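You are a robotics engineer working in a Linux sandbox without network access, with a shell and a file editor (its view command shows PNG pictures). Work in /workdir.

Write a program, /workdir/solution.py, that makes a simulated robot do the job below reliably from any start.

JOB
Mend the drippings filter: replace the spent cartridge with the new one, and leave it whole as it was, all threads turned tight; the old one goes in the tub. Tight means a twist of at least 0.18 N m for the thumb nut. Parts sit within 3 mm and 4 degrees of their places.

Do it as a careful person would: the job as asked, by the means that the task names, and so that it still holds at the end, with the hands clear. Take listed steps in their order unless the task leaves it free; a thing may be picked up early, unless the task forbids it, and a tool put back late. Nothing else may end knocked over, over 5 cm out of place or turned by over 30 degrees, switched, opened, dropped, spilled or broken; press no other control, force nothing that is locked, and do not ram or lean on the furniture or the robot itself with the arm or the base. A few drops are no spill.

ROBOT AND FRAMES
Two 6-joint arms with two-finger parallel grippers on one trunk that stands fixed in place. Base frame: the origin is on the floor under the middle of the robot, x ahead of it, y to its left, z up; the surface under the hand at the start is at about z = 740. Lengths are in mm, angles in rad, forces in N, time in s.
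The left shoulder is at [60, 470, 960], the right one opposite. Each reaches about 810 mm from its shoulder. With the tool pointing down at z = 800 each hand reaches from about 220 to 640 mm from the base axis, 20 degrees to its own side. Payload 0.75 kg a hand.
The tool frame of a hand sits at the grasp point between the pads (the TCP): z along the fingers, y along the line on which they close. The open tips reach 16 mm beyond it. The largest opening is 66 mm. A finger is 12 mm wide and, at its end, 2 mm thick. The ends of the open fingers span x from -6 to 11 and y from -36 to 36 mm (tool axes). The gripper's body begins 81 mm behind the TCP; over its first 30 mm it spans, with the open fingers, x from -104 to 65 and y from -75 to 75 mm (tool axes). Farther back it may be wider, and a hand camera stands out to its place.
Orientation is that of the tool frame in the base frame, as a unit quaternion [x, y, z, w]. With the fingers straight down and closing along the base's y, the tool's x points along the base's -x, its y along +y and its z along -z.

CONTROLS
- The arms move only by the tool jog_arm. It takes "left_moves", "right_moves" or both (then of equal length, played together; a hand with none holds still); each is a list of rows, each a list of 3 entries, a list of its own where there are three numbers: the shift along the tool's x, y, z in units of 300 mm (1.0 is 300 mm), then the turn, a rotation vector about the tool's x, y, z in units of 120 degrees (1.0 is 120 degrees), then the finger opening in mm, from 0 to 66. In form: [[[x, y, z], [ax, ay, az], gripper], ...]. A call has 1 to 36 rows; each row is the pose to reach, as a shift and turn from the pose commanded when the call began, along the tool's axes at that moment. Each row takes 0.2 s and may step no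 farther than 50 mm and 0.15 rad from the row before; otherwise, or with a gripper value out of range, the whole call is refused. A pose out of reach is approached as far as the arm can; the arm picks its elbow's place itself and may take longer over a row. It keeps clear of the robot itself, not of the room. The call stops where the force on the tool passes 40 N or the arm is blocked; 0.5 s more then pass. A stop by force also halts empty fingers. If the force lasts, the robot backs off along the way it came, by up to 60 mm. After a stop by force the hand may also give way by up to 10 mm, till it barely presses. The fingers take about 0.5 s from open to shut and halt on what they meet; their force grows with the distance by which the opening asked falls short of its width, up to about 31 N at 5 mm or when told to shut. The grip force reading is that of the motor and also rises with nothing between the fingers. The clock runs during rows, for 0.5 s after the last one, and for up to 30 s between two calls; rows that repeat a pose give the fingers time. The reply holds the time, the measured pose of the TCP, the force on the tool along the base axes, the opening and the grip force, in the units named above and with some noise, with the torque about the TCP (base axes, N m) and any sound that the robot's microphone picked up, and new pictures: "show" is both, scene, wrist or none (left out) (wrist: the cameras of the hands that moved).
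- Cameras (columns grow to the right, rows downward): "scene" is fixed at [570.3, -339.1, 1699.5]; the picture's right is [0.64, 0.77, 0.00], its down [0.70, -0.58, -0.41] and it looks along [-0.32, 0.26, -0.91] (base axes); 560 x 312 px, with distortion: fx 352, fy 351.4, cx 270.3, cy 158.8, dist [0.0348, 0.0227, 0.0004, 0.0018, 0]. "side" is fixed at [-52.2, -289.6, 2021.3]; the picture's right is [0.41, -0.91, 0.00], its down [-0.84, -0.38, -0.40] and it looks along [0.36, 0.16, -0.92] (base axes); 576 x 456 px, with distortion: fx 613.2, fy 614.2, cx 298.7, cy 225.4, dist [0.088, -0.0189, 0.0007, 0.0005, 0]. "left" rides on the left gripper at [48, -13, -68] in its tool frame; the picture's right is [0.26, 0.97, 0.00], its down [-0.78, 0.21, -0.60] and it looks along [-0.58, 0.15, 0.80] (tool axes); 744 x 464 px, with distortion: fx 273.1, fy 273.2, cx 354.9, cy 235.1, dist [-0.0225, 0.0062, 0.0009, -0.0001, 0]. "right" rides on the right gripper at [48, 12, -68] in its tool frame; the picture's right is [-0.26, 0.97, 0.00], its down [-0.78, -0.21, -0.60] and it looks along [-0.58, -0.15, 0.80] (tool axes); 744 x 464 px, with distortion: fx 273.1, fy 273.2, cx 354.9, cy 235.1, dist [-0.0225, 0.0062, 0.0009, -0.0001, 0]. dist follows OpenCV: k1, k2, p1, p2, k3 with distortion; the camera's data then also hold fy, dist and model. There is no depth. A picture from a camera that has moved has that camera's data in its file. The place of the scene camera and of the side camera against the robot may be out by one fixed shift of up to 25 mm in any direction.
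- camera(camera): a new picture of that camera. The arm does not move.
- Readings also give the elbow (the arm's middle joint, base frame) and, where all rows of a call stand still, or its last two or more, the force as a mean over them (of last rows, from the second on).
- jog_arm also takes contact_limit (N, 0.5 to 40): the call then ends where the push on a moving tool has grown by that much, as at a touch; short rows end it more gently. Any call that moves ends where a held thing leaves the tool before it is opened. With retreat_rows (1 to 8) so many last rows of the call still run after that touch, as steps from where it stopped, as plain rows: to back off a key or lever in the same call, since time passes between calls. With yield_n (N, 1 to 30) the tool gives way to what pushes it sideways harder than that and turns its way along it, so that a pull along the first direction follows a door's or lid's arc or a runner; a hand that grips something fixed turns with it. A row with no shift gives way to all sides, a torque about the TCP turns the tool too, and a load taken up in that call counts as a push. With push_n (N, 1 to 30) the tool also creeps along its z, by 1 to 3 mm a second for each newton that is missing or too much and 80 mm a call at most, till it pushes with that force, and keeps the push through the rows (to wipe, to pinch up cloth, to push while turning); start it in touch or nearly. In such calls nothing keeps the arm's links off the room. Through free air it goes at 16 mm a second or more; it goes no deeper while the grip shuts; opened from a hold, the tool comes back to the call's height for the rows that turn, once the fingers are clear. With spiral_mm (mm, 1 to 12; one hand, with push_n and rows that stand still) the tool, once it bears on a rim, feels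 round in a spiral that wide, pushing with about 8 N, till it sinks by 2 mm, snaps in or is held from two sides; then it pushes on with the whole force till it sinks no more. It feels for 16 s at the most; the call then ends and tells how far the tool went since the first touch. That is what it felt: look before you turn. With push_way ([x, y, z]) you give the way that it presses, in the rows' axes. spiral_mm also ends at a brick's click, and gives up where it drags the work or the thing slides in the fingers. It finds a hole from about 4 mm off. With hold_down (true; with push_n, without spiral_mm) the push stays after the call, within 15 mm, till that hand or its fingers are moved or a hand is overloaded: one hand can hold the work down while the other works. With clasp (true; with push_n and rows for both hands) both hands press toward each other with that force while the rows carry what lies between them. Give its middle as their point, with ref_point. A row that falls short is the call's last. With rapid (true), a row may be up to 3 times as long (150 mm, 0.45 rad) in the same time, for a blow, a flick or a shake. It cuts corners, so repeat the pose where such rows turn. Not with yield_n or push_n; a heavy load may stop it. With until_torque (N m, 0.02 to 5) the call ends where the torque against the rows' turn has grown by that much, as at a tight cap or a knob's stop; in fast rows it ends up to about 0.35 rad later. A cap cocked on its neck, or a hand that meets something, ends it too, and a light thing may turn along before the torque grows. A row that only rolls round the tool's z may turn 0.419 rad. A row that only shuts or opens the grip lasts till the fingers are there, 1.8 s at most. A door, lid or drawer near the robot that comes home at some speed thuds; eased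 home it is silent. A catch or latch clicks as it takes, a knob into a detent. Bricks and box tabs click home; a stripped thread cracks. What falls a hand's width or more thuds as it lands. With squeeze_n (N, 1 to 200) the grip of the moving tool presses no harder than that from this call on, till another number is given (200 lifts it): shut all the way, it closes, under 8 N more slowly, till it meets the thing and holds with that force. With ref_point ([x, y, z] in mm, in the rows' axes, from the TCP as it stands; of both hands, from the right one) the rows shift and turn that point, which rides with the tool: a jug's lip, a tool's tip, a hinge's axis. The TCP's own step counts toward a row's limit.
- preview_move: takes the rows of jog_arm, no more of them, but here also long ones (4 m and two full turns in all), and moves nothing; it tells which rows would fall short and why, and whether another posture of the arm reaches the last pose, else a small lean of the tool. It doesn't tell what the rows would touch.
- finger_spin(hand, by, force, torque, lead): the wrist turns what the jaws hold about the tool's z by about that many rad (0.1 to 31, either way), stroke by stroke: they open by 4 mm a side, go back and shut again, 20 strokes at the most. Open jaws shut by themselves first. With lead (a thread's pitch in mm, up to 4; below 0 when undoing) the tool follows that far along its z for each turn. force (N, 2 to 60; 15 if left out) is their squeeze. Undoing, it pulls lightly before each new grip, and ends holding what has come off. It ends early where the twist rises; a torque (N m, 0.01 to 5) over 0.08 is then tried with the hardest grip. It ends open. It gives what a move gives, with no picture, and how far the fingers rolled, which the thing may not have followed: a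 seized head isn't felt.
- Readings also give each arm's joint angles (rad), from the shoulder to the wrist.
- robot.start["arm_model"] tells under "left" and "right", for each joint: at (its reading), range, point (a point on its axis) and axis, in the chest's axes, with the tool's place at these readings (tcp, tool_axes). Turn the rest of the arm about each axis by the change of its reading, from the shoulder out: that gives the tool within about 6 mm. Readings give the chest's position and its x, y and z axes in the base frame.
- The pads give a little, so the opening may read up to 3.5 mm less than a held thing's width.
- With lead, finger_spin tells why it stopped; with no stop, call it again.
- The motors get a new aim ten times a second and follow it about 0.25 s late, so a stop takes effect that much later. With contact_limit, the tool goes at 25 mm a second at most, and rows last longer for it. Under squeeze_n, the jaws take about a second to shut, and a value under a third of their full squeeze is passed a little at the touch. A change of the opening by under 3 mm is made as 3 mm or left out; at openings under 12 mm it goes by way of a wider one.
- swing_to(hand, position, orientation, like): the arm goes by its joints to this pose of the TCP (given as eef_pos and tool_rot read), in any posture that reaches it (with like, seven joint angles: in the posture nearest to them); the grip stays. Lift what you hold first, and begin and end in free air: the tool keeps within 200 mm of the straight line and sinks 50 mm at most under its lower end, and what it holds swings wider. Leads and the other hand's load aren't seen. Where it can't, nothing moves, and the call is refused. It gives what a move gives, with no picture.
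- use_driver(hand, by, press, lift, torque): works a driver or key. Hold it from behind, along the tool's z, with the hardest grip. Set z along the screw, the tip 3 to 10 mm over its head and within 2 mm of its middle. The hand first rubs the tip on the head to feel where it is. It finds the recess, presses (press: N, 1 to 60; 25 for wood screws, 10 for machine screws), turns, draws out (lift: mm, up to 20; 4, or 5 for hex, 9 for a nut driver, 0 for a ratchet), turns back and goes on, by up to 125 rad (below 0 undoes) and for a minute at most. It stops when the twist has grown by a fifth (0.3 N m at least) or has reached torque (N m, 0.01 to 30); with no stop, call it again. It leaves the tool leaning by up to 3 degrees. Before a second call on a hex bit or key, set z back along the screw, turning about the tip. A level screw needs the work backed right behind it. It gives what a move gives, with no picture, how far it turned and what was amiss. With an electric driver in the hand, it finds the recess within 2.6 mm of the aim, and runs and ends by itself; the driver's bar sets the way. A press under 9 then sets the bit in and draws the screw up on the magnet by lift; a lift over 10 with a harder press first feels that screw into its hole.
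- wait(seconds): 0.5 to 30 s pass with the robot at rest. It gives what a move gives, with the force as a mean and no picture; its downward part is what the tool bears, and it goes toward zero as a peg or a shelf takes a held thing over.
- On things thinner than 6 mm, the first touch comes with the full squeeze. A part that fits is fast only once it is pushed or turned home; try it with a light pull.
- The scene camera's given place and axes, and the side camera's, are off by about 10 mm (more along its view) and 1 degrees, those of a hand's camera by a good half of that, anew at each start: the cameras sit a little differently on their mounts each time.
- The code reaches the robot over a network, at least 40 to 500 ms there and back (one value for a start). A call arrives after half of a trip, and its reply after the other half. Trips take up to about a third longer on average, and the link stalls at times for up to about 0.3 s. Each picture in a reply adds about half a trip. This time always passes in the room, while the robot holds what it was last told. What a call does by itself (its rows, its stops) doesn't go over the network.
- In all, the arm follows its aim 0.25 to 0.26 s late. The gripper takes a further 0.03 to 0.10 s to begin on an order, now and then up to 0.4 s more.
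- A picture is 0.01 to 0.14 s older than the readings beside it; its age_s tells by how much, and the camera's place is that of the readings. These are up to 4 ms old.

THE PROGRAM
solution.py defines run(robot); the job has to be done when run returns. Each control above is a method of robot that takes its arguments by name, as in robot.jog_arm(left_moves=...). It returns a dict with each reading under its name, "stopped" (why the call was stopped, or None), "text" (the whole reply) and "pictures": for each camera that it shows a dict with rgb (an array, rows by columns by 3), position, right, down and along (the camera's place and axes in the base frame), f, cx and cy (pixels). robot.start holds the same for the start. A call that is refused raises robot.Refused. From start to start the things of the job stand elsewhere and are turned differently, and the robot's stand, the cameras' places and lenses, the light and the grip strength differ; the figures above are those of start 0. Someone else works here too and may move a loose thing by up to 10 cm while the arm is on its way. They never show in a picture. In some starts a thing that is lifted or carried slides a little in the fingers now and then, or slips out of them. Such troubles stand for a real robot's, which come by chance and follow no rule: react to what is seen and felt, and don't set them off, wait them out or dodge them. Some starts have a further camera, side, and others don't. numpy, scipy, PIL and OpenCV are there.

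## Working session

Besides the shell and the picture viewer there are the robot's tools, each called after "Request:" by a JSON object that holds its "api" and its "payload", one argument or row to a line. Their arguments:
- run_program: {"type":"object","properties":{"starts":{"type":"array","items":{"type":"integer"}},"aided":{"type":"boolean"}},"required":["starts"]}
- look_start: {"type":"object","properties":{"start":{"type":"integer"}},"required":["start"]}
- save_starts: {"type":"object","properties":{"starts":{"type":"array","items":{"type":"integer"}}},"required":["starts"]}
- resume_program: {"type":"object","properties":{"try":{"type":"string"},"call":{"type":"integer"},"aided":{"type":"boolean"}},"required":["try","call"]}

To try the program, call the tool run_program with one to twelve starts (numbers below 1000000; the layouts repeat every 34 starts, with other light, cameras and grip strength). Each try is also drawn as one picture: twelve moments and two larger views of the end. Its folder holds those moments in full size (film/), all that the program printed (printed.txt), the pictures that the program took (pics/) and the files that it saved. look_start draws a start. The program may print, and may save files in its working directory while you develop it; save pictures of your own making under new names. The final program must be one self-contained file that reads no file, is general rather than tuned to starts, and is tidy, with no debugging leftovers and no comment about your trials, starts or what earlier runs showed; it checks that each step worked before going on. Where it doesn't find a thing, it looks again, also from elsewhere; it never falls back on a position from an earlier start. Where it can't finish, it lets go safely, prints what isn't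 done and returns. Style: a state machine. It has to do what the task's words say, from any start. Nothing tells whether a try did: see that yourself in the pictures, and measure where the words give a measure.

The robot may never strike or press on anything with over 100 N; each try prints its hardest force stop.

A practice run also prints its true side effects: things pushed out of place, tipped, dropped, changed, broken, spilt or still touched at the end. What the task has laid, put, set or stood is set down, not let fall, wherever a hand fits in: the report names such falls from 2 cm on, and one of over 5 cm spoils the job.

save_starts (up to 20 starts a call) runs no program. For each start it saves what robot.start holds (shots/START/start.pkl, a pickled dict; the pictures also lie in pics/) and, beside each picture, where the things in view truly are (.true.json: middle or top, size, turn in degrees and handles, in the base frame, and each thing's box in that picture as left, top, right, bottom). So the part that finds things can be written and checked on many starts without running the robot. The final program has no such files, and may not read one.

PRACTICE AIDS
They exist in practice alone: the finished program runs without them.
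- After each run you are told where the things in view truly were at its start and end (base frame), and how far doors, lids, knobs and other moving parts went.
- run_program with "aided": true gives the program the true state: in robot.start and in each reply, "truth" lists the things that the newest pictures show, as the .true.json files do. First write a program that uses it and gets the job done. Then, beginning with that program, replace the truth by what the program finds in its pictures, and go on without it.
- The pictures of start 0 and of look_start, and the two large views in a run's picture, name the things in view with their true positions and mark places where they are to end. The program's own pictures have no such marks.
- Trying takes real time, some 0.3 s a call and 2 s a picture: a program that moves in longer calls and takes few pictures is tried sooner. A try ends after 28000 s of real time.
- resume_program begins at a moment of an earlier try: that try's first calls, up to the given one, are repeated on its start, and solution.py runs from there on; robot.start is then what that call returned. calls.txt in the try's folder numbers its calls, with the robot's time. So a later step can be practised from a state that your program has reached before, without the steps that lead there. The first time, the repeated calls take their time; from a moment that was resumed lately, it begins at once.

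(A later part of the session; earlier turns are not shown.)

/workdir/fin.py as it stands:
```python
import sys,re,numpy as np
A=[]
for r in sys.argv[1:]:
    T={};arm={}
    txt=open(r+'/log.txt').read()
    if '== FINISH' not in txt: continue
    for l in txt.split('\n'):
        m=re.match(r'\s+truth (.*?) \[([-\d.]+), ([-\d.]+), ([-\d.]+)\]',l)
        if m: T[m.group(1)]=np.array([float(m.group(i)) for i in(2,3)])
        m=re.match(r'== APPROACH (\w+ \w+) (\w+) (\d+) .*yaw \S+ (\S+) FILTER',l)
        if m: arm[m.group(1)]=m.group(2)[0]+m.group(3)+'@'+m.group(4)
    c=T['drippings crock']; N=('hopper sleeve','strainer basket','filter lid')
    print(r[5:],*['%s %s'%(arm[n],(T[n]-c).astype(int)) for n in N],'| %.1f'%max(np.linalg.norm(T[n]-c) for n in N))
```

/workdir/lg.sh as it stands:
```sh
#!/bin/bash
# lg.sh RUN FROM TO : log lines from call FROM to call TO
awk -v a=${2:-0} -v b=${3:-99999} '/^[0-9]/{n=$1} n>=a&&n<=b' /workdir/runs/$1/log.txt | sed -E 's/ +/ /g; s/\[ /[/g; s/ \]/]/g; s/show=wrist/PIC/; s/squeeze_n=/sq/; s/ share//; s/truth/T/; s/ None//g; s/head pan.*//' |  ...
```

```bash
cd /workdir; python3 fin.py runs/043_*; ./lg.sh 043_start123 458 556 160 | grep -v "fit scan" | head -150
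```

```text
043_start113 l0@-17 [0 1] l0@-57 [0 0] l0@-57 [1 0] | 1.0
043_start114 l0@-26 [0 0] l0@-47 [0 0] l0@-47 [1 0] | 1.0
043_start115 l0@-37 [-1  0] l0@-57 [0 0] l0@-57 [0 0] | 1.0
043_start116 l0@-57 [-1  0] l0@-57 [0 0] l0@-57 [0 0] | 1.0
043_start117 l0@-35 [ 0 -1] l0@-55 [-1 -1] l0@-55 [-1 -1] | 1.4
043_start118 l0@-54 [0 0] l0@-54 [-1  0] l0@-54 [ 0 -1] | 1.0
043_start119 l0@-43 [ 0 -1] l0@-63 [-1  0] l0@-63 [-1 -1] | 1.4
043_start120 l0@-50 [0 0] l0@-50 [1 0] l0@-50 [1 0] | 1.0
043_start121 r0@38 [ 0 -1] r0@58 [1 0] r0@58 [ 1 -1] | 1.4
043_start122 l0@-38 [0 1] l0@-57 [1 0] l0@-57 [ 1 -1] | 1.4
043_start124 l0@-2 [0 1] l0@-42 [0 0] l15@-42 [0 1] | 1.0
458 l 3 t 766.7 [380.8 256.5 858.5] [-0.6 0.8] F [2 -2 4] Tz 0.06 roll -0.15 gap 31.9 
459 l 1 PIC t 767.5 [380.6 257. 857.5] [-0.5 0.7] F [3 -2 4] Tz 0.06 roll -0.15 gap 31.9 
 fit see 0.67/367 [343.7 217.6 741.2] [0.2 -0.3] moved [0.2 -0.3 0.4] 
== GRASP hopper sleeve rise -0.7
460 l 3 t 769.3 [379.7 257.2 843.2] [-0.6 0.8] F [3 -1 6] Tz 0.07 roll -0.15 gap 31.9 
461 l 1 t 770.2 [380.1 255.8 841.9] [-0.2 0.1] F [6 -5 -1] Tz 0.0 roll -0.16 gap 31.9 
462 l 1 t 771.2 [381.8 255.8 845.3] [0.3 -0.4] F [9 -7 -4] Tz -0.02 roll -0.17 gap 31.9 
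463 l 1 t 772.3 [382. 255.9 844.7] [0.3 -0.8] F [2 -3 4] Tz -0.03 roll -0.17 gap 31.9 
464 l 2 sq200 t 773.6 [381.7 255.9 844.3] [0.2 -0.8] F [-4 2 4] Tz 0.01 roll -0.18 gap 2.7 
465 l 4 t 775.1 [378.9 258.5 866.5] [-0.1 -0.3] F [0 0 -10] Tz 0.0 roll -0.17 gap 2.7 
466 l 1 PIC t 776.0 [379.2 258.4 866.9] [-0.1 -0.3] F [1 0 -12] Tz -0.05 roll -0.17 gap 2.7 
 T hopper sleeve [343.0, 221.0, 818.0] -112.0 0
 fit see_held 0.63/292 [341. 221.6 764.] [0.5 -0.5] moved [0.3 0.8 2.7] 
== MOUNT hopper sleeve rise -0.7
467 l 19 t 779.2 [401.3 196.6 998.7] [0.5 -0.2] F [-4 5 -4] Tz 0.01 roll 0.33 gap 0.0 stopped in row 7 (left hand): the held thing left the tool; the commanded 
== SETBACK stopped in row 7 (left hand): the held thing left the tool; the commanded pose is now the measured one
== RECOVER hopper sleeve rise -0.7
468 l 2 sq200 t 780.5 [401.4 195.9 998.9] [0.6 -0.4] F [5 -4 2] Tz 0.04 roll 0.33 gap 0.0 
469 l 1 t 781.4 [401.4 195.9 998.8] [0.6 -0.4] F [1 -1 1] Tz -0.01 roll 0.33 gap 0.0 
470 l 2 sq200 t 782.6 [401.6 195.5 998.7] [0.7 -0.5] F [2 -3 2] Tz 0.01 roll 0.33 gap 32.0 
471 l 4 t 784.2 [402. 195.2 1036.9] [0.5 -0.4] F [2 1 -7] Tz 0.02 roll 0.33 gap 32.0 
== CHOOSE rise -0.7
== SEARCH hopper sleeve rise -0.7
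472 l 8 t 786.6 [258.8 203.9 1013.8] [-0.3 0.3] F [9 -11 3] Tz -0.01 roll 0.55 gap 66.1 
473 l 1 PIC t 787.5 [258.7 204. 1013.7] [-0.3 0.4] F [8 -10 3] Tz 0.01 roll 0.55 gap 66.1 
 T hopper sleeve [379.0, 183.0, 795.0] -28.0 90
474 l 11 t 790.6 [350.3 278.1 1015.7] [-0.1 0.1] F [-10 5 -4] Tz 0.01 roll -0.66 gap 66.1 
475 l 1 PIC t 791.5 [350.6 278.1 1015.9] [-0.1 -0.] F [-10 5 -4] Tz 0.02 roll -0.66 gap 66.1 
 fit <genexpr> 0.19/182 [438.1 55.3 826.9] [1. 0.5] moved [-4.3 -1.3 6.8] BAD
 fit <genexpr> 0.15/246 [444.7 64.4 817.6] [-0.4 0.2] moved [2.3 7.8 -2.5] BAD
476 l 6 t 795.3 [299.1 251.7 1015.3] [-0.3 -0.] F [11 -8 3] Tz -0.06 roll -0.07 gap 66.1 
477 l 1 PIC t 796.2 [299. 251.7 1015.2] [-0.3 -0.] F [10 -8 2] Tz -0.01 roll -0.07 gap 66.1 
 fit <genexpr> 0.19/182 [438.1 55.3 826.9] [1. 0.5] moved [-4.3 -1.3 6.8] BAD
 fit <genexpr> 0.15/246 [444.7 64.4 817.6] [-0.4 0.2] moved [2.3 7.8 -2.5] BAD
 fit <genexpr> 0.20/233 [438.2 55.3 815.8] [0.7 -1.2] moved [-4.2 -1.3 -4.3] BAD
478 l 6 t 800.7 [290.3 200.1 1110.3] [16.9 -17.2] F [2 0 -5] Tz -0.04 roll 0.09 gap 66.1 
479 l 1 PIC t 801.6 [289.9 199.7 1111.1] [17. -17.3] F [2 -1 -5] Tz -0.06 roll 0.09 gap 66.1 
 fit <genexpr> 0.15/246 [444.7 64.4 817.6] [-0.4 0.2] moved [2.3 7.8 -2.5] BAD
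 fit <genexpr> 0.20/233 [438.2 55.3 815.8] [0.7 -1.2] moved [-4.2 -1.3 -4.3] BAD
 fit <genexpr> 0.20/219 [445.1 44.8 826.6] [-0.3 -0.2] moved [2.7 -11.8 6.5] BAD
480 l 7 t 805.8 [291.1 199.9 1110.1] [23.3 -6.3] F [-2 6 -3] Tz -0.02 roll 0.76 gap 66.1 
481 l 1 PIC t 806.7 [291.2 199.7 1110.3] [23.5 -6.3] F [-2 5 -4] Tz -0.03 roll 0.76 gap 66.1 
 fit <genexpr> 0.20/233 [438.2 55.3 815.8] [0.7 -1.2] moved [-4.2 -1.3 -4.3] BAD
 fit <genexpr> 0.20/219 [445.1 44.8 826.6] [-0.3 -0.2] moved [2.7 -11.8 6.5] BAD
 fit <genexpr> 0.00/0 [442.4 56.6 820.1] [0. 0.] moved [0. 0. 0.] BAD
482 l 12 t 812.1 [291.2 199.8 1111.1] [6.4 -23.6] F [-8 6 -7] Tz 0.08 roll -0.62 gap 66.1 
483 l 1 PIC t 813.1 [291.4 199.6 1111.4] [6.5 -23.6] F [-8 5 -6] Tz 0.06 roll -0.62 gap 66.1 
 fit <genexpr> 0.20/219 [445.1 44.8 826.6] [-0.3 -0.2] moved [2.7 -11.8 6.5] BAD
 fit <genexpr> 0.00/0 [442.4 56.6 820.1] [0. 0.] moved [0. 0. 0.] BAD
 fit <genexpr> 0.14/221 [451.5 57.5 827.5] [-0.1 0.9] moved [9.1 0.9 7.4] BAD
484 l 13 t 818.4 [241. 379.2 1090.1] [0. 0.] F [9 -4 6] Tz 0.0 roll 0.18 gap 66.1 
485 r 21 t 823.5 [366. -34.5 1013.] [0.7 5.9] F [-12 -18 -7] Tz -0.06 roll -0.48 gap 66.1 
486 r 1 PIC t 824.4 [366.1 -34.4 1013.1] [0.7 5.9] F [-12 -17 -7] Tz -0.05 roll -0.48 gap 66.1 
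 fit <genexpr> 0.00/0 [442.4 56.6 820.1] [0. 0.] moved [0. 0. 0.] BAD
 fit <genexpr> 0.14/221 [451.5 57.5 827.5] [-0.1 0.9] moved [9.1 0.9 7.4] BAD
 fit <genexpr> 0.15/220 [449.5 53.4 819.3] [-0. -0.5] moved [7. -3.1 -0.8] BAD
487 r 9 t 829.0 [251.1 18.7 1016.2] [4.4 4.] F [-7 -20 -8] Tz 0.07 roll 0.50 gap 66.1 
488 r 1 PIC t 829.9 [251.1 18.9 1016.1] [4.4 4.] F [-7 -19 -7] Tz 0.04 roll 0.50 gap 66.1 
 fit <genexpr> 0.14/221 [451.5 57.5 827.5] [-0.1 0.9] moved [9.1 0.9 7.4] BAD
 fit <genexpr> 0.15/220 [449.5 53.4 819.3] [-0. -0.5] moved [7. -3.1 -0.8] BAD
 fit <genexpr> 0.29/213 [442.2 53. 828.] [2.5 1.4] moved [-0.2 -3.6 7.9] BAD
489 r 6 t 834.3 [313.4 1.3 1015.8] [1.4 2.7] F [-12 -21 -8] Tz -0.03 roll 0.00 gap 66.1 
490 r 1 PIC t 835.2 [313.4 1.3 1015.9] [1.4 2.7] F [-11 -20 -8] Tz -0.08 roll 0.00 gap 66.1 
 fit <genexpr> 0.15/220 [449.5 53.4 819.3] [-0. -0.5] moved [7. -3.1 -0.8] BAD
 fit <genexpr> 0.29/213 [442.2 53. 828.] [2.5 1.4] moved [-0.2 -3.6 7.9] BAD
 fit <genexpr> 0.14/180 [440.5 48.5 816.] [0.1 0.4] moved [-1.9 -8.1 -4.1] BAD
491 r 18 t 842.2 [289.9 -199.3 1110.2] [17.2 17.2] F [6 9 6] Tz -0.02 roll 0.13 gap 66.1 
492 r 1 PIC t 843.1 [289.9 -199.4 1110.1] [17.1 17.1] F [5 9 6] Tz -0.02 roll 0.13 gap 66.1 
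 fit <genexpr> 0.29/213 [442.2 53. 828.] [2.5 1.4] moved [-0.2 -3.6 7.9] BAD
 fit <genexpr> 0.14/180 [440.5 48.5 816.] [0.1 0.4] moved [-1.9 -8.1 -4.1] BAD
 fit <genexpr> 0.21/193 [439.7 57.7 822.4] [0.4 1.1] moved [-2.8 1.1 2.3] BAD
493 r 7 t 847.8 [289.6 -199.1 1108.8] [23.3 6.1] F [-4 -9 -8] Tz 0.12 roll 0.82 gap 66.1 
494 r 1 PIC t 848.7 [289.6 -198.9 1109.2] [23.3 6.2] F [-4 -9 -7] Tz 0.1 roll 0.82 gap 66.1 
 fit <genexpr> 0.14/180 [440.5 48.5 816.] [0.1 0.4] moved [-1.9 -8.1 -4.1] BAD
 fit <genexpr> 0.21/193 [439.7 57.7 822.4] [0.4 1.1] moved [-2.8 1.1 2.3] BAD
 fit <genexpr> 0.23/112 [446.2 53.8 824.9] [0.6 1.1] moved [3.8 -2.8 4.8] BAD
495 r 12 t 854.0 [289.2 -198.8 1109.6] [6.2 23.4] F [-6 -3 -3] Tz -0.06 roll -0.58 gap 66.1 
496 r 1 PIC t 854.9 [289.3 -198.7 1109.7] [6.2 23.5] F [-5 -3 -3] Tz -0.01 roll -0.58 gap 66.1 
 fit <genexpr> 0.21/193 [439.7 57.7 822.4] [0.4 1.1] moved [-2.8 1.1 2.3] BAD
 fit <genexpr> 0.23/112 [446.2 53.8 824.9] [0.6 1.1] moved [3.8 -2.8 4.8] BAD
 fit <genexpr> 0.18/210 [444.5 55.2 822.1] [-0.1 0.7] moved [2.1 -1.3 2.] BAD
== SETBACK the hopper sleeve wasn't found
== CHOOSE rise -0.7
== SEARCH hopper sleeve rise -0.7
497 r 13 t 860.7 [241.3 -378.5 1089.5] [-0.1 -0.1] F [8 5 5] Tz 0.09 roll 0.22 gap 66.1 
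498 l 10 t 863.5 [261.2 206.9 1017.2] [0.1 0.1] F [-7 9 -4] Tz -0.04 roll 0.54 gap 66.1 
499 l 1 PIC t 864.4 [261.3 206.4 1017.3] [0.1 0.1] F [-6 9 -4] Tz -0.04 roll 0.54 gap 66.1 
500 l 11 t 867.5 [349. 276.5 1015.4] [0.2 0.] F [-9 6 -4] Tz 0.06 roll -0.66 gap 66.1 
501 l 1 PIC t 868.4 [349.2 276.4 1015.6] [0.2 -0.] F [-9 5 -4] Tz 0.02 roll -0.66 gap 66.1 
 fit <genexpr> 0.17/167 [435.9 62.8 817.7] [0.8 0.1] moved [-6.6 6.2 -2.4] BAD
 fit <genexpr> 0.14/240 [445. 62.9 814.9] [-0.9 -0.1] moved [2.5 6.3 -5.2] BAD
502 l 6 t 872.5 [298.9 250.5 1016.8] [0.2 -0.2] F [8 -6 1] Tz -0.03 roll -0.07 gap 66.1 
503 l 1 PIC t 873.4 [298.7 250.6 1016.8] [0.2 -0.1] F [7 -7 -1] Tz -0.08 roll -0.07 gap 66.1 
 fit <genexpr> 0.17/167 [435.9 62.8 817.7] [0.8 0.1] moved [-6.6 6.2 -2.4] BAD
 fit <genexpr> 0.14/240 [445. 62.9 814.9] [-0.9 -0.1] moved [2.5 6.3 -5.2] BAD
 fit <genexpr> 0.21/232 [438.6 54.6 815.9] [1.2 -1.4] moved [-3.8 -2. -4.2] BAD
504 l 6 t 877.7 [293.5 199.5 1111.4] [17.1 -17.6] F [4 -2 -2] Tz 0.0 roll 0.07 gap 66.1 
505 l 1 PIC t 878.6 [293.5 199.4 1111.9] [17.2 -17.7] F [3 -3 -2] Tz 0.0 roll 0.07 gap 66.1 
 fit <genexpr> 0.14/240 [445. 62.9 814.9] [-0.9 -0.1] moved [2.5 6.3 -5.2] BAD
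 fit <genexpr> 0.21/232 [438.6 54.6 815.9] [1.2 -1.4] moved [-3.8 -2. -4.2] BAD
 fit <genexpr> 0.20/214 [447.1 44. 822.4] [0.7 -0.6] moved [4.7 -12.6 2.3] BAD
506 l 7 t 882.7 [290.1 200.1 1109.5] [23.4 -6.2] F [-3 9 -7] Tz -0.08 roll 0.76 gap 66.1 
507 l 1 PIC t 883.6 [290.2 200. 1109.8] [23.4 -6.2] F [-4 9 -6] Tz -0.13 roll 0.76 gap 66.1 
 fit <genexpr> 0.21/232 [438.6 54.6 815.9] [1.2 -1.4] moved [-3.8 -2. -4.2] BAD
 fit <genexpr> 0.20/214 [447.1 44. 822.4] [0.7 -0.6] moved [4.7 -12.6 2.3] BAD
 fit <genexpr> 0.00/0 [442.4 56.6 820.1] [0. 0.] moved [0. 0. 0.] BAD
508 l 12 t 888.7 [290.2 199.8 1109.6] [6.5 -23.3] F [-8 5 -8] Tz 0.1 roll -0.62 gap 66.1 
509 l 1 PIC t 889.6 [290.7 200.1 1109.6] [6.3 -23.3] F [-8 6 -7] Tz 0.06 roll -0.62 gap 66.1 
 fit <genexpr> 0.20/214 [447.1 44. 822.4] [0.7 -0.6] moved [4.7 -12.6 2.3] BAD
 fit <genexpr> 0.00/0 [442.4 56.6 820.1] [0. 0.] moved [0. 0. 0.] BAD
 fit <genexpr> 0.15/233 [448.3 58.1 829.] [1.9 -0.1] moved [5.8 1.5 8.9] BAD
510 l 13 t 894.8 [240.7 379.9 1090.6] [0.2 0.] F [8 -5 5] Tz -0.01 roll 0.18 gap 66.1 
511 r 21 t 899.8 [364.9 -33.3 1014.9] [0.5 5.9] F [-13 -19 -8] Tz -0.02 roll -0.48 gap 66.1 
512 r 1 PIC t 900.7 [365. -33.2 1015.] [0.6 5.9] F [-12 -17 -8] Tz -0.05 roll -0.48 gap 66.1 
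 fit <genexpr> 0.00/0 [442.4 56.6 820.1] [0. 0.] moved [0. 0. 0.] BAD
 fit <genexpr> 0.15/233 [448.3 58.1 829.] [1.9 -0.1] moved [5.8 1.5 8.9] BAD
 fit <genexpr> 0.14/257 [448.5 51.9 820.9] [0.1 -0.1] moved [6.1 -4.7 0.8] BAD
513 r 9 t 905.1 [251. 20.9 1015.9] [4.5 3.8] F [-7 -21 -8] Tz 0.05 roll 0.49 gap 66.1 
514 r 1 PIC t 906.1 [250.9 20.9 1015.9] [4.5 3.8] F [-7 -18 -7] Tz 0.05 roll 0.49 gap 66.1 
 fit <genexpr> 0.15/233 [448.3 58.1 829.] [1.9 -0.1] moved [5.8 1.5 8.9] BAD
 fit <genexpr> 0.14/257 [448.5 51.9 820.9] [0.1 -0.1] moved [6.1 -4.7 0.8] BAD
 fit <genexpr> 0.25/209 [442.8 53.4 827.2] [2.4 2.] moved [0.3 -3.2 7.1] BAD
515 r 5 t 910.1 [312.7 0.7 1013.9] [1.5 2.5] F [-11 -21 -8] Tz -0.04 roll 0.01 gap 66.1 
516 r 1 PIC t 911.0 [312.9 0.8 1014.] [1.5 2.5] F [-11 -21 -8] Tz -0.01 roll 0.01 gap 66.1 
 fit <genexpr> 0.14/257 [448.5 51.9 820.9] [0.1 -0.1] moved [6.1 -4.7 0.8] BAD
 fit <genexpr> 0.25/209 [442.8 53.4 827.2] [2.4 2.] moved [0.3 -3.2 7.1] BAD
 fit <genexpr> 0.14/184 [441.3 48.7 817.] [-0.1 0.4] moved [-1.1 -7.9 -3.1] BAD
517 r 18 t 917.9 [290.9 -200.3 1111.3] [17.2 17.2] F [7 9 6] Tz 0.02 roll 0.13 gap 66.1 
518 r 1 PIC t 918.8 [290.8 -200.3 1111.2] [17.2 17.2] F [6 9 6] Tz -0.03 roll 0.13 gap 66.1 
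 fit <genexpr> 0.25/209 [442.8 53.4 827.2] [2.4 2.] moved [0.3 -3.2 7.1] BAD
 fit <genexpr> 0.14/184 [441.3 48.7 817.] [-0.1 0.4] moved [-1.1 -7.9 -3.1] BAD
 fit <genexpr> 0.21/184 [438.5 56.7 823.5] [0.7 1.] moved [-3.9 0.1 3.4] BAD
519 r 7 t 923.7 [290.1 -199.9 1109.9] [23.4 6.3] F [-4 -8 -8] Tz 0.12 roll 0.81 gap 66.1 
520 r 1 PIC t 924.6 [290.2 -199.8 1110.1] [23.4 6.3] F [-3 -8 -6] Tz 0.15 roll 0.81 gap 66.1 
 fit <genexpr> 0.14/184 [441.3 48.7 817.] [-0.1 0.4] moved [-1.1 -7.9 -3.1] BAD
 fit <genexpr> 0.21/184 [438.5 56.7 823.5] [0.7 1.] moved [-3.9 0.1 3.4] BAD
 fit <genexpr> 0.21/113 [446. 53.6 824.9] [0.7 1.1] moved [3.6 -3. 4.8] BAD
521 r 12 t 930.2 [290.8 -200.2 1109.3] [6. 23.3] F [-4 -2 -2] Tz 0.04 roll -0.58 gap 66.1 
522 r 1 PIC t 931.1 [290.9 -200.2 1109.4] [6. 23.4] F [-3 -1 -1] Tz 0.03 roll -0.59 gap 66.1 
 fit <genexpr> 0.21/184 [438.5 56.7 823.5] [0.7 1.] moved [-3.9 0.1 3.4] BAD
 fit <genexpr> 0.21/113 [446. 53.6 824.9] [0.7 1.1] moved [3.6 -3. 4.8] BAD
 fit <genexpr> 0.18/210 [444.5 54.6 822.3] [-0. 0.6] moved [2.1 -2. 2.2] BAD
== SETBACK the hopper sleeve wasn't found
== CHOOSE rise -0.7
== SEARCH hopper sleeve rise -0.7
523 r 13 t 936.7 [241.4 -380.9 1089.] [-0. 0.1] F [7 4 5] Tz 0.05 roll 0.21 gap 66.1 
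524 l 10 t 939.6 [260.4 204.2 1016.3] [-0.1 0.1] F [-6 9 -4] Tz -0.01 roll 0.55 gap 66.1 
525 l 1 PIC t 940.5 [260.9 203.5 1016.8] [0.1 -0.] F [-5 9 -2] Tz -0.07 roll 0.55 gap 66.1 
526 l 11 t 943.6 [348.4 275.8 1016.] [0. -0.] F [-10 6 -5] Tz -0.02 roll -0.65 gap 66.1 
527 l 1 PIC t 944.5 [348.6 275.8 1016.2] [0.1 -0.] F [-8 5 -5] Tz 0.01 roll -0.65 gap 66.1 
```

View /workdir/runs/043_start123/film.png

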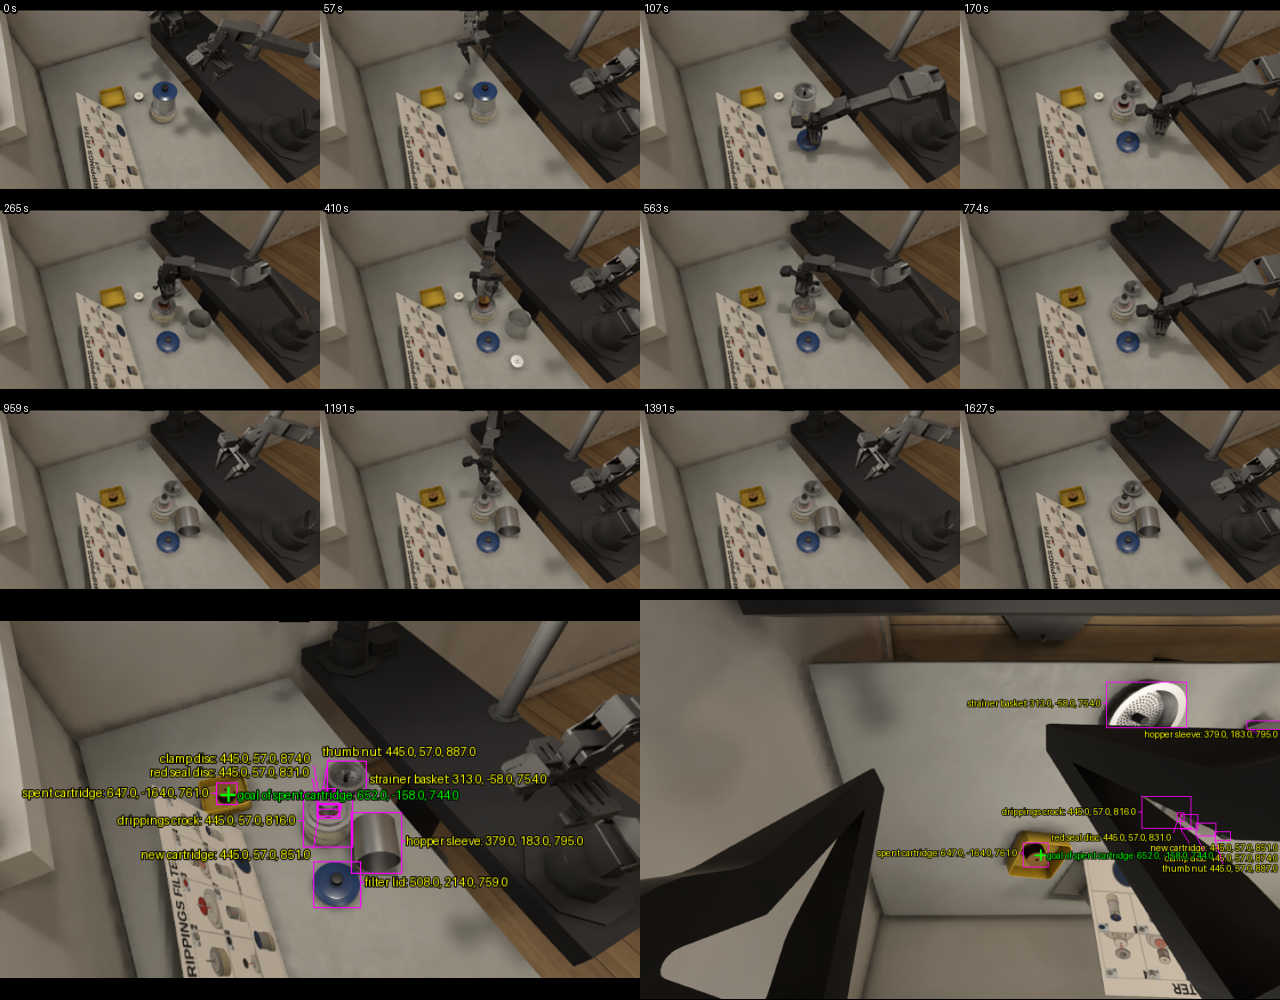

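```bash
cd /workdir && ./lg.sh 043_start114 283 322 170; echo; ./lg.sh 043_start118 180 212 170
```

```text
283 l 3 t 494.9 [299.2 263.7 776.4] [-0.7 0.7] F [1 -2 6] Tz -0.05 roll 0.78 gap 66.0 
284 l 1 PIC t 495.8 [299.1 263.8 775.9] [-0.7 0.7] F [2 -2 5] Tz -0.03 roll 0.78 gap 66.0 
 fit see 0.56/234 [296.2 263.7 755.4] [0.2 -0.6] moved [0.2 -0.1 -0.3] 
== GRASP clamp disc rise 6.2
285 l 3 t 497.5 [299.1 263.8 760.1] [-0.4 0.5] F [2 -1 4] Tz -0.1 roll 0.78 gap 66.0 
286 l 2 sq200 t 499.2 [298.7 263.6 759.6] [-0.2 0.6] F [1 1 6] Tz 0.04 roll 0.80 gap 52.6 
287 l 4 t 500.7 [299.4 262.8 785.4] [-0. 0.5] F [1 0 -9] Tz 0.02 roll 0.80 gap 52.6 
288 l 1 PIC t 501.6 [299.5 262.5 785.7] [0. 0.5] F [1 0 -8] Tz 0.0 roll 0.80 gap 52.6 
 T clamp disc [291.0, 268.0, 787.0] -101.0 0
 T thumb nut [289.0, 271.0, 747.0] 73.0 0
 fit see_held 0.65/208 [297.2 262.5 781.2] [-0.4 -0.3] moved [0.1 -0.2 2.3] 
== MOUNT clamp disc rise 6.2
289 l 16 t 506.0 [401.8 109. 913.8] [-0.2 0.7] F [2 -1 3] Tz 0.06 roll 0.01 gap 52.6 
290 l 1 PIC t 506.8 [401.5 109.2 913.] [-0.3 0.7] F [0 0 3] Tz 0.03 roll 0.01 gap 52.6 
 T clamp disc [398.0, 118.0, 914.0] -151.0 0
 fit see_held 0.70/208 [400. 111. 908.4] [0. -0.3] moved [0.1 -0.1 2.3] 
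 fit see_filter 0.78/303 [399.9 112.7 828.] [0.3 -0.2] moved [0.1 0.2 0.5] 
291 l 3 t 508.8 [402. 110.5 900.2] [-0.3 0.7] F [1 -3 4] Tz 0.03 roll 0.00 gap 52.6 
292 l 1 PIC t 509.6 [402.2 110.4 899.4] [-0.2 0.7] F [1 -1 4] Tz 0.05 roll 0.00 gap 52.6 
 T clamp disc [398.0, 120.0, 901.0] -151.0 0
 fit see_held 0.70/209 [400.7 112.1 894.8] [0. -0.2] moved [0. 0. 2.5] 
 fit see_filter 0.78/315 [400.3 112.3 827.9] [0.4 -0.2] moved [0.4 -0.4 -0.1] 
293 l 1 t 511.0 [401.7 111.1 891.6] [-0.8 1.3] F [-3 3 2] Tz 0.01 roll 0.00 gap 52.6 
294 l 3 t 512.2 [402.6 109.9 884.5] [-0.5 0.8] F [5 -5 10] Tz -0.09 roll 0.00 gap 52.6 
295 l 3 t 513.5 [402.9 109.6 884.3] [-0.2 0.3] F [4 -3 21] Tz -0.06 roll -0.00 gap 52.6 
296 l 1 PIC t 514.4 [403. 109.6 884.3] [-0.2 0.2] F [3 -3 20] Tz -0.05 roll -0.00 gap 52.6 
 T new cartridge [398.0, 119.0, 851.0] -168.0 1
 T clamp disc [399.0, 119.0, 885.0] -151.0 1
 fit sees_tipped 0.64/209 [401.5 111.4 879.7] [0.2 0.4] moved [0. 0. -3.] 
 fit sees_tipped 0.43/205 [402.5 111. 874.8] [-9.1 5.2] moved [0.6 0. -7.9] 
 fit sees_tipped 0.31/202 [401. 111.8 876.9] [10.2 -7.4] moved [-0.2 0.1 -5.8] BAD
 fit sees_tipped 0.29/210 [405.2 107.4 881.5] [-27.8 27.6] moved [2.9 -3.1 -1.6] BAD
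 fit sees_tipped 0.18/164 [399.3 114.6 881.2] [26.2 -30.1] moved [-1.6 2.4 -1.9] BAD
 fit see_held 0.64/209 [401.5 111.4 879.7] [0.2 0.3] moved [-0. 0. -2.4] 
== RELEASE clamp disc rise 6.2
297 l 1 t 516.2 [402.8 109.5 884.4] [-0.2 0.1] F [5 -5 5] Tz 0.05 roll 0.00 gap 52.6 
298 l 2 sq200 t 518.3 [403.4 110.1 884.5] [-0.2 0.1] F [5 -4 1] Tz 0.01 roll -0.00 gap 65.5 
299 l 4 t 519.7 [402.5 109.2 927.7] [0.1 0.1] F [0 0 -7] Tz -0.06 roll 0.01 gap 65.5 
300 l 1 PIC t 520.6 [402.7 109. 929.1] [0.2 -0.] F [4 -4 -5] Tz -0.06 roll 0.01 gap 65.5 
 T new cartridge [398.0, 119.0, 851.0] -167.0 0
 T clamp disc [398.0, 119.0, 874.0] -151.0 0
 fit see_filter 0.79/338 [399.7 112.8 827.5] [0.1 -0.1] moved [-0.6 0.5 -0.5] 
 fit see 0.54/183 [400.1 112.2 867.8] [0.2 0.1] moved [0.3 -0.6 0.3] 
== CHOOSE rise 6.2
== APPROACH thumb nut left 0 w27 yaw 4 -46 FILTER [400. 113. 879.] rise 6.2
301 l 15 t 525.1 [297.8 266.5 800.6] [0. -0.1] F [8 -7 -5] Tz -0.05 roll 0.78 gap 47.5 
302 l 1 PIC t 526.0 [297.4 266.9 800.3] [0. -0.1] F [8 -7 -6] Tz -0.03 roll 0.78 gap 47.5 
 fit see 0.77/90 [295.2 265.5 739.6] [0.5 0.] moved [-0.3 0.1 0.2] 
303 l 3 t 527.7 [298.7 266.3 773.5] [-0.4 0.] F [-6 5 5] Tz -0.05 roll 0.77 gap 47.5 
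304 l 1 PIC t 528.6 [298.8 266.1 773.3] [-0.4 0.] F [-6 5 4] Tz -0.06 roll 0.77 gap 47.5 
 fit see 0.67/104 [295.5 265.4 739.6] [0.5 0.3] moved [0.3 -0.1 -0.] 
== GRASP thumb nut rise 6.2
305 l 3 t 530.2 [298.5 265.8 757.3] [-0.5 -0.5] F [1 -2 6] Tz 0.0 roll 0.75 gap 47.5 
306 l 2 sq200 t 531.1 [298.7 270.4 756.7] [-0.6 -0.1] F [-1 -3 1] Tz 0.05 roll 0.76 gap 32.5 stopped in row 1 (left hand): the force on the tool passed its limit at 42 N 
== SETBACK the fingers missed the thumb nut
== RECOVER thumb nut rise 6.2
307 l 1 t 532.2 [298.7 270.7 756.7] [-0.6 -0.1] F [-1 -2 0] Tz 0.01 roll 0.75 gap 26.6 stops so far: 1, the hardest at 42 N
308 l 2 sq200 t 533.5 [299.5 271.4 756.9] [-0.5 0.1] F [-1 0 -1] Tz 0.01 roll 0.75 gap 47.5 stops so far: 1, the hardest at 42 N
309 l 4 t 534.9 [299.5 272.9 798.] [-1. 0.6] F [0 1 -8] Tz 0.05 roll 0.76 gap 47.5 stops so far: 1, the hardest at 42 N
== CHOOSE rise 6.2
== APPROACH thumb nut left 0 w27 yaw -11 -46 FILTER [400. 113. 879.] rise 6.2
310 l 4 t 536.9 [300.3 265.4 800.2] [-0.3 -0.4] F [4 -2 -6] Tz -0.02 roll 0.50 gap 47.5 stops so far: 1, the hardest at 42 N
311 l 1 PIC t 537.7 [300.5 265.2 800.4] [-0.2 -0.5] F [4 -2 -6] Tz -0.06 roll 0.50 gap 47.5 stops so far: 1, the hardest at 42 N
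 T thumb nut [289.0, 276.0, 747.0] 78.0 0
 fit see 0.78/90 [294.8 270.5 739.7] [0.4 0.1] moved [-0.7 5.1 0.1] 
312 l 3 t 539.5 [296.8 270.8 773.1] [-0.4 -0.] F [1 -3 5] Tz 0.03 roll 0.50 gap 47.5 stops so far: 1, the hardest at 42 N
313 l 1 PIC t 540.3 [296.5 271.1 772.7] [-0.4 -0.] F [1 -2 5] Tz 0.07 roll 0.50 gap 47.5 stops so far: 1, the hardest at 42 N
 fit see 0.62/104 [295.4 270.9 739.8] [0.4 0.1] moved [0.6 0.4 0.1] 
== GRASP thumb nut rise 6.2
314 l 3 t 541.9 [297.7 270.7 757.] [-0.7 0.2] F [-8 5 10] Tz -0.01 roll 0.50 gap 47.9 stops so far: 1, the hardest at 42 N
315 l 2 sq200 t 543.2 [300.1 272. 756.8] [-0.5 0.] F [-4 6 10] Tz 0.01 roll 0.49 gap 27.3 stops so far: 1, the hardest at 42 N
316 l 4 t 544.6 [298.6 271.3 780.5] [-0.7 -0.] F [-2 1 -8] Tz -0.01 roll 0.49 gap 27.3 stops so far: 1, the hardest at 42 N
317 l 1 PIC t 545.5 [298.7 271.2 780.8] [-0.7 0.] F [-1 1 -9] Tz -0.03 roll 0.49 gap 27.3 stops so far: 1, the hardest at 42 N
 T thumb nut [290.0, 277.0, 772.0] 78.0 3
 fit see_held 0.77/78 [296.1 271.9 764.] [1.5 0.5] moved [2.2 1.9 2.7] 
== MOUNT thumb nut rise 6.2
318 l 15 t 549.6 [400.8 110.8 926.8] [0.8 -0.] F [2 -2 4] Tz 0.02 roll 0.01 gap 27.3 stops so far: 1, the hardest at 42 N
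319 l 1 PIC t 550.4 [400.7 110.8 926.5] [0.8 0.] F [3 -1 4] Tz 0.01 roll 0.01 gap 27.3 stops so far: 1, the hardest at 42 N
 T thumb nut [397.0, 120.0, 917.0] 43.0 2
 fit see_held 0.76/79 [399.2 112.8 909.7] [0.5 0.2] moved [-0.2 -0. 2.7] 
 fit see_filter 0.77/305 [400. 112.7 827.6] [0.1 -0.2] moved [0.2 -0.1 0.1] 
320 l 3 t 552.4 [401.5 109.5 912.4] [1. 0.2] F [2 -1 6] Tz 0.0 roll 0.01 gap 27.3 stops so far: 1, the hardest at 42 N
321 l 1 t 553.5 [401.9 110. 913.1] [1.1 0.4] F [2 -2 0] Tz -0.02 roll 0.01 gap 27.3 stops so far: 1, the hardest at 42 N
322 l 1 PIC t 554.4 [402.3 109.7 913.1] [1.2 0.3] F [4 -4 2] Tz 0.0 roll 0.01 gap 27.3 stops so far: 1, the hardest at 42 N
 T thumb nut [399.0, 119.0, 904.0] 43.0 2
 fit see_held 0.76/79 [400.9 111.7 896.4] [0.4 -0.] moved [-0. -0. 2.5] 
 fit see_filter 0.75/319 [399.9 112.7 827.6] [0.2 -0.2] moved [-0.1 0. -0.] 

180 l 1 PIC t 321.9 [314.1 116.3 915.8] [-0.3 -0.1] F [2 -1 5] Tz 0.05 roll -0.01 gap 65.9 
 fit see_filter 0.66/354 [312.5 118.9 829.2] [0.1 -0.] moved [-0. 0.1 0.8] 
 fit see 0.62/228 [312.8 118.9 869.] [0.4 0.1] moved [0.1 -0. -0.2] 
181 l 3 t 324.4 [316. 117.7 891.1] [-0.6 -0.1] F [1 -2 5] Tz -0.03 roll -0.03 gap 65.9 
182 l 1 PIC t 325.2 [315.9 117.8 890.8] [-0.6 -0.1] F [1 -3 4] Tz -0.03 roll -0.03 gap 65.9 
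 fit see_filter 0.68/338 [312.9 118.8 829.2] [0. 0.] moved [0.4 -0.1 -0.] 
 fit see 0.66/276 [313.2 118.7 869.2] [0.3 -0.3] moved [0.2 -0.1 -0.1] 
== GRASP clamp disc rise 6.2
183 l 3 t 327.1 [314.2 116.2 875.] [-0.6 0.4] F [2 -2 6] Tz 0.03 roll -0.01 gap 65.9 
184 l 2 sq200 t 328.3 [314.2 115.9 873.9] [-0.5 0.4] F [2 -2 9] Tz 0.0 roll -0.01 gap 53.3 
185 l 4 t 329.8 [314.2 116.5 906.6] [-0.5 0.6] F [0 1 -8] Tz 0.01 roll -0.01 gap 53.3 
186 l 1 PIC t 330.6 [314.5 115.7 907.9] [-0.4 0.5] F [0 0 -8] Tz 0.02 roll -0.01 gap 53.3 
 T clamp disc [315.0, 123.0, 908.0] -58.0 0
 fit see_held 0.65/264 [313.4 117.7 903.1] [0.1 -0.4] moved [-0. -0.9 2.5] 
== SET_DOWN clamp disc rise 6.2
187 l 13 t 334.5 [313.3 310.3 803.] [-0.6 0.2] F [2 -2 5] Tz 0.08 roll -0.25 gap 53.3 
188 l 1 PIC t 335.3 [313. 310.6 802.7] [-0.6 0.3] F [1 -3 4] Tz 0.06 roll -0.25 gap 53.3 
 T clamp disc [309.0, 317.0, 804.0] -50.0 0
 fit see_held 0.65/263 [311.7 312.4 798.] [0.1 0.1] moved [0. 0. 2.5] 
 fit see 0.68/87 [295.6 329.6 739.2] [-0.1 0.] moved [0.3 0. -0.4] 
189 l 4 t 337.7 [296.6 328. 778.1] [-0.6 0.3] F [2 -2 4] Tz 0.12 roll -0.27 gap 53.3 
190 l 1 t 338.6 [297.5 328. 767.2] [-0.5 0.2] F [1 0 4] Tz -0.04 roll -0.28 gap 53.3 
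191 l 1 t 339.4 [296.9 328.2 762.] [-0.6 0.3] F [-2 1 5] Tz -0.05 roll -0.28 gap 53.3 
192 l 1 t 340.3 [297.1 327.8 759.] [-0.5 0.3] F [-3 2 12] Tz -0.13 roll -0.28 gap 52.9 
193 l 3 t 341.6 [297.9 327.2 756.6] [-0.3 0.1] F [-4 6 20] Tz 0.08 roll -0.28 gap 51.8 
194 l 3 t 343.3 [298. 327. 756.6] [-0.3 0.1] F [-4 1 5] Tz -0.01 roll -0.27 gap 51.8 stopped in row 3 (left hand): the force on the tool passed its limit at 40 N (the rea
== SETBACK stopped in row 3 (left hand): the force on the tool passed its limit at 40 N (the readings are from after the stop); the commanded pose is now the measured one
== RECOVER clamp disc rise 6.2
195 l 2 sq200 t 344.3 [298.1 327.1 756.6] [-0.3 0.] F [-2 1 2] Tz -0.04 roll -0.27 gap 51.8 stops so far: 1, the hardest at 40 N
196 l 3 t 345.6 [297.7 328.2 774.2] [-0.5 0.4] F [-1 2 -10] Tz 0.05 roll -0.27 gap 51.8 stops so far: 1, the hardest at 40 N
== CHOOSE rise 6.2
== SET_DOWN clamp disc rise 6.2
197 l 5 t 347.4 [312.5 310.2 803.4] [-0.7 0.5] F [0 0 5] Tz 0.09 roll -0.24 gap 51.8 stops so far: 1, the hardest at 40 N
198 l 1 PIC t 348.3 [312.3 310.2 803.1] [-0.8 0.5] F [0 0 4] Tz 0.04 roll -0.24 gap 51.8 stops so far: 1, the hardest at 40 N
 T clamp disc [308.0, 317.0, 807.0] -46.0 1
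 T thumb nut [293.0, 334.0, 747.0] 126.0 0
 fit see_held 0.65/265 [310.5 312.4 801.5] [0.6 -0.6] moved [-0.4 0.5 5.7] 
 fit see 0.64/85 [295.8 329.2 739.7] [0.1 0.] moved [0.3 -0.4 0.5] 
199 l 4 t 350.5 [299. 327.6 776.3] [0.1 -0.] F [2 -2 5] Tz -0.04 roll -0.27 gap 51.8 stops so far: 1, the hardest at 40 N
200 l 1 t 351.4 [297.9 328.2 764.7] [-0.3 0.2] F [-2 2 4] Tz -0.09 roll -0.27 gap 51.8 stops so far: 1, the hardest at 40 N
201 l 1 t 352.2 [297.6 327.1 759.6] [-0.2 0.1] F [3 -1 4] Tz -0.04 roll -0.28 gap 51.8 stops so far: 1, the hardest at 40 N
202 l 1 t 353.1 [298. 327.3 756.6] [0. -0.1] F [0 -1 18] Tz -0.04 roll -0.29 gap 51.8 stops so far: 1, the hardest at 40 N
== RELEASE clamp disc rise 6.2
203 l 1 t 353.9 [297.8 327.2 756.6] [0. -0.1] F [-1 0 -3] Tz 0.11 roll -0.28 gap 51.8 stops so far: 1, the hardest at 40 N
204 l 2 sq200 t 355.0 [298. 327.6 756.8] [0.1 0.] F [0 0 -4] Tz 0.03 roll -0.28 gap 65.9 stops so far: 1, the hardest at 40 N
205 l 4 t 356.5 [298.9 326.9 799.8] [0.1 -0.] F [0 1 -9] Tz 0.07 roll -0.28 gap 65.9 stops so far: 1, the hardest at 40 N
206 l 1 PIC t 357.3 [299.1 326.8 800.4] [0.2 -0.1] F [0 1 -9] Tz 0.07 roll -0.28 gap 65.9 stops so far: 1, the hardest at 40 N
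 T clamp disc [293.0, 335.0, 761.0] -47.0 0
 T thumb nut [293.0, 334.0, 747.0] 127.0 0
 fit see 0.66/233 [295.3 329.8 755.7] [0.9 -0.2] moved [-0.9 0.3 0.6] 
== CHOOSE rise 6.2
== APPROACH spent cartridge right 30 w51 yaw 67 101 TUB [436. -328. 745.] rise 6.2
207 l 15 t 362.2 [240.3 381.7 1089.8] [-0.1 -0.2] F [1 -2 -6] Tz -0.02 roll 0.18 gap 65.9 stops so far: 1, the hardest at 40 N
208 r 26 t 368.3 [314.1 119. 906.5] [11.4 26.5] F [2 3 5] Tz 0.01 roll 0.02 gap 65.9 stops so far: 1, the hardest at 40 N
209 r 1 PIC t 369.1 [314.1 119. 906.] [11.4 26.5] F [2 4 5] Tz 0.03 roll 0.02 gap 65.9 stops so far: 1, the hardest at 40 N
 fit see_filter 0.63/177 [313. 122.2 828.] [0.1 0.1] moved [0. 3.3 -1.2] 
 fit see 0.59/239 [312.8 121.9 834.2] [0.7 0.6] moved [-0.2 -0.3 0.2] 
210 r 3 t 371.5 [313.6 123.4 880.1] [10.8 26.] F [-8 -18 -1] Tz 0.0 roll 0.02 gap 65.9 stops so far: 1, the hardest at 40 N
211 r 1 PIC t 372.3 [313.7 123.6 880.3] [10.8 26.] F [-8 -16 1] Tz 0.02 roll 0.02 gap 65.9 stops so far: 1, the hardest at 40 N
 fit see_filter 0.66/253 [313.4 122.3 828.2] [0.3 0.4] moved [0.4 0.1 0.2] 
 fit see 0.61/307 [313. 121.7 834.6] [0.8 0.9] moved [-0.4 -0.6 0.4] 
== GRASP spent cartridge rise 6.2
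212 r 3 t 374.1 [314.9 122.3 863.2] [10.7 25.9] F [0 5 6] Tz 0.01 roll 0.01 gap 65.9 stops so far: 1, the hardest at 40 N
```

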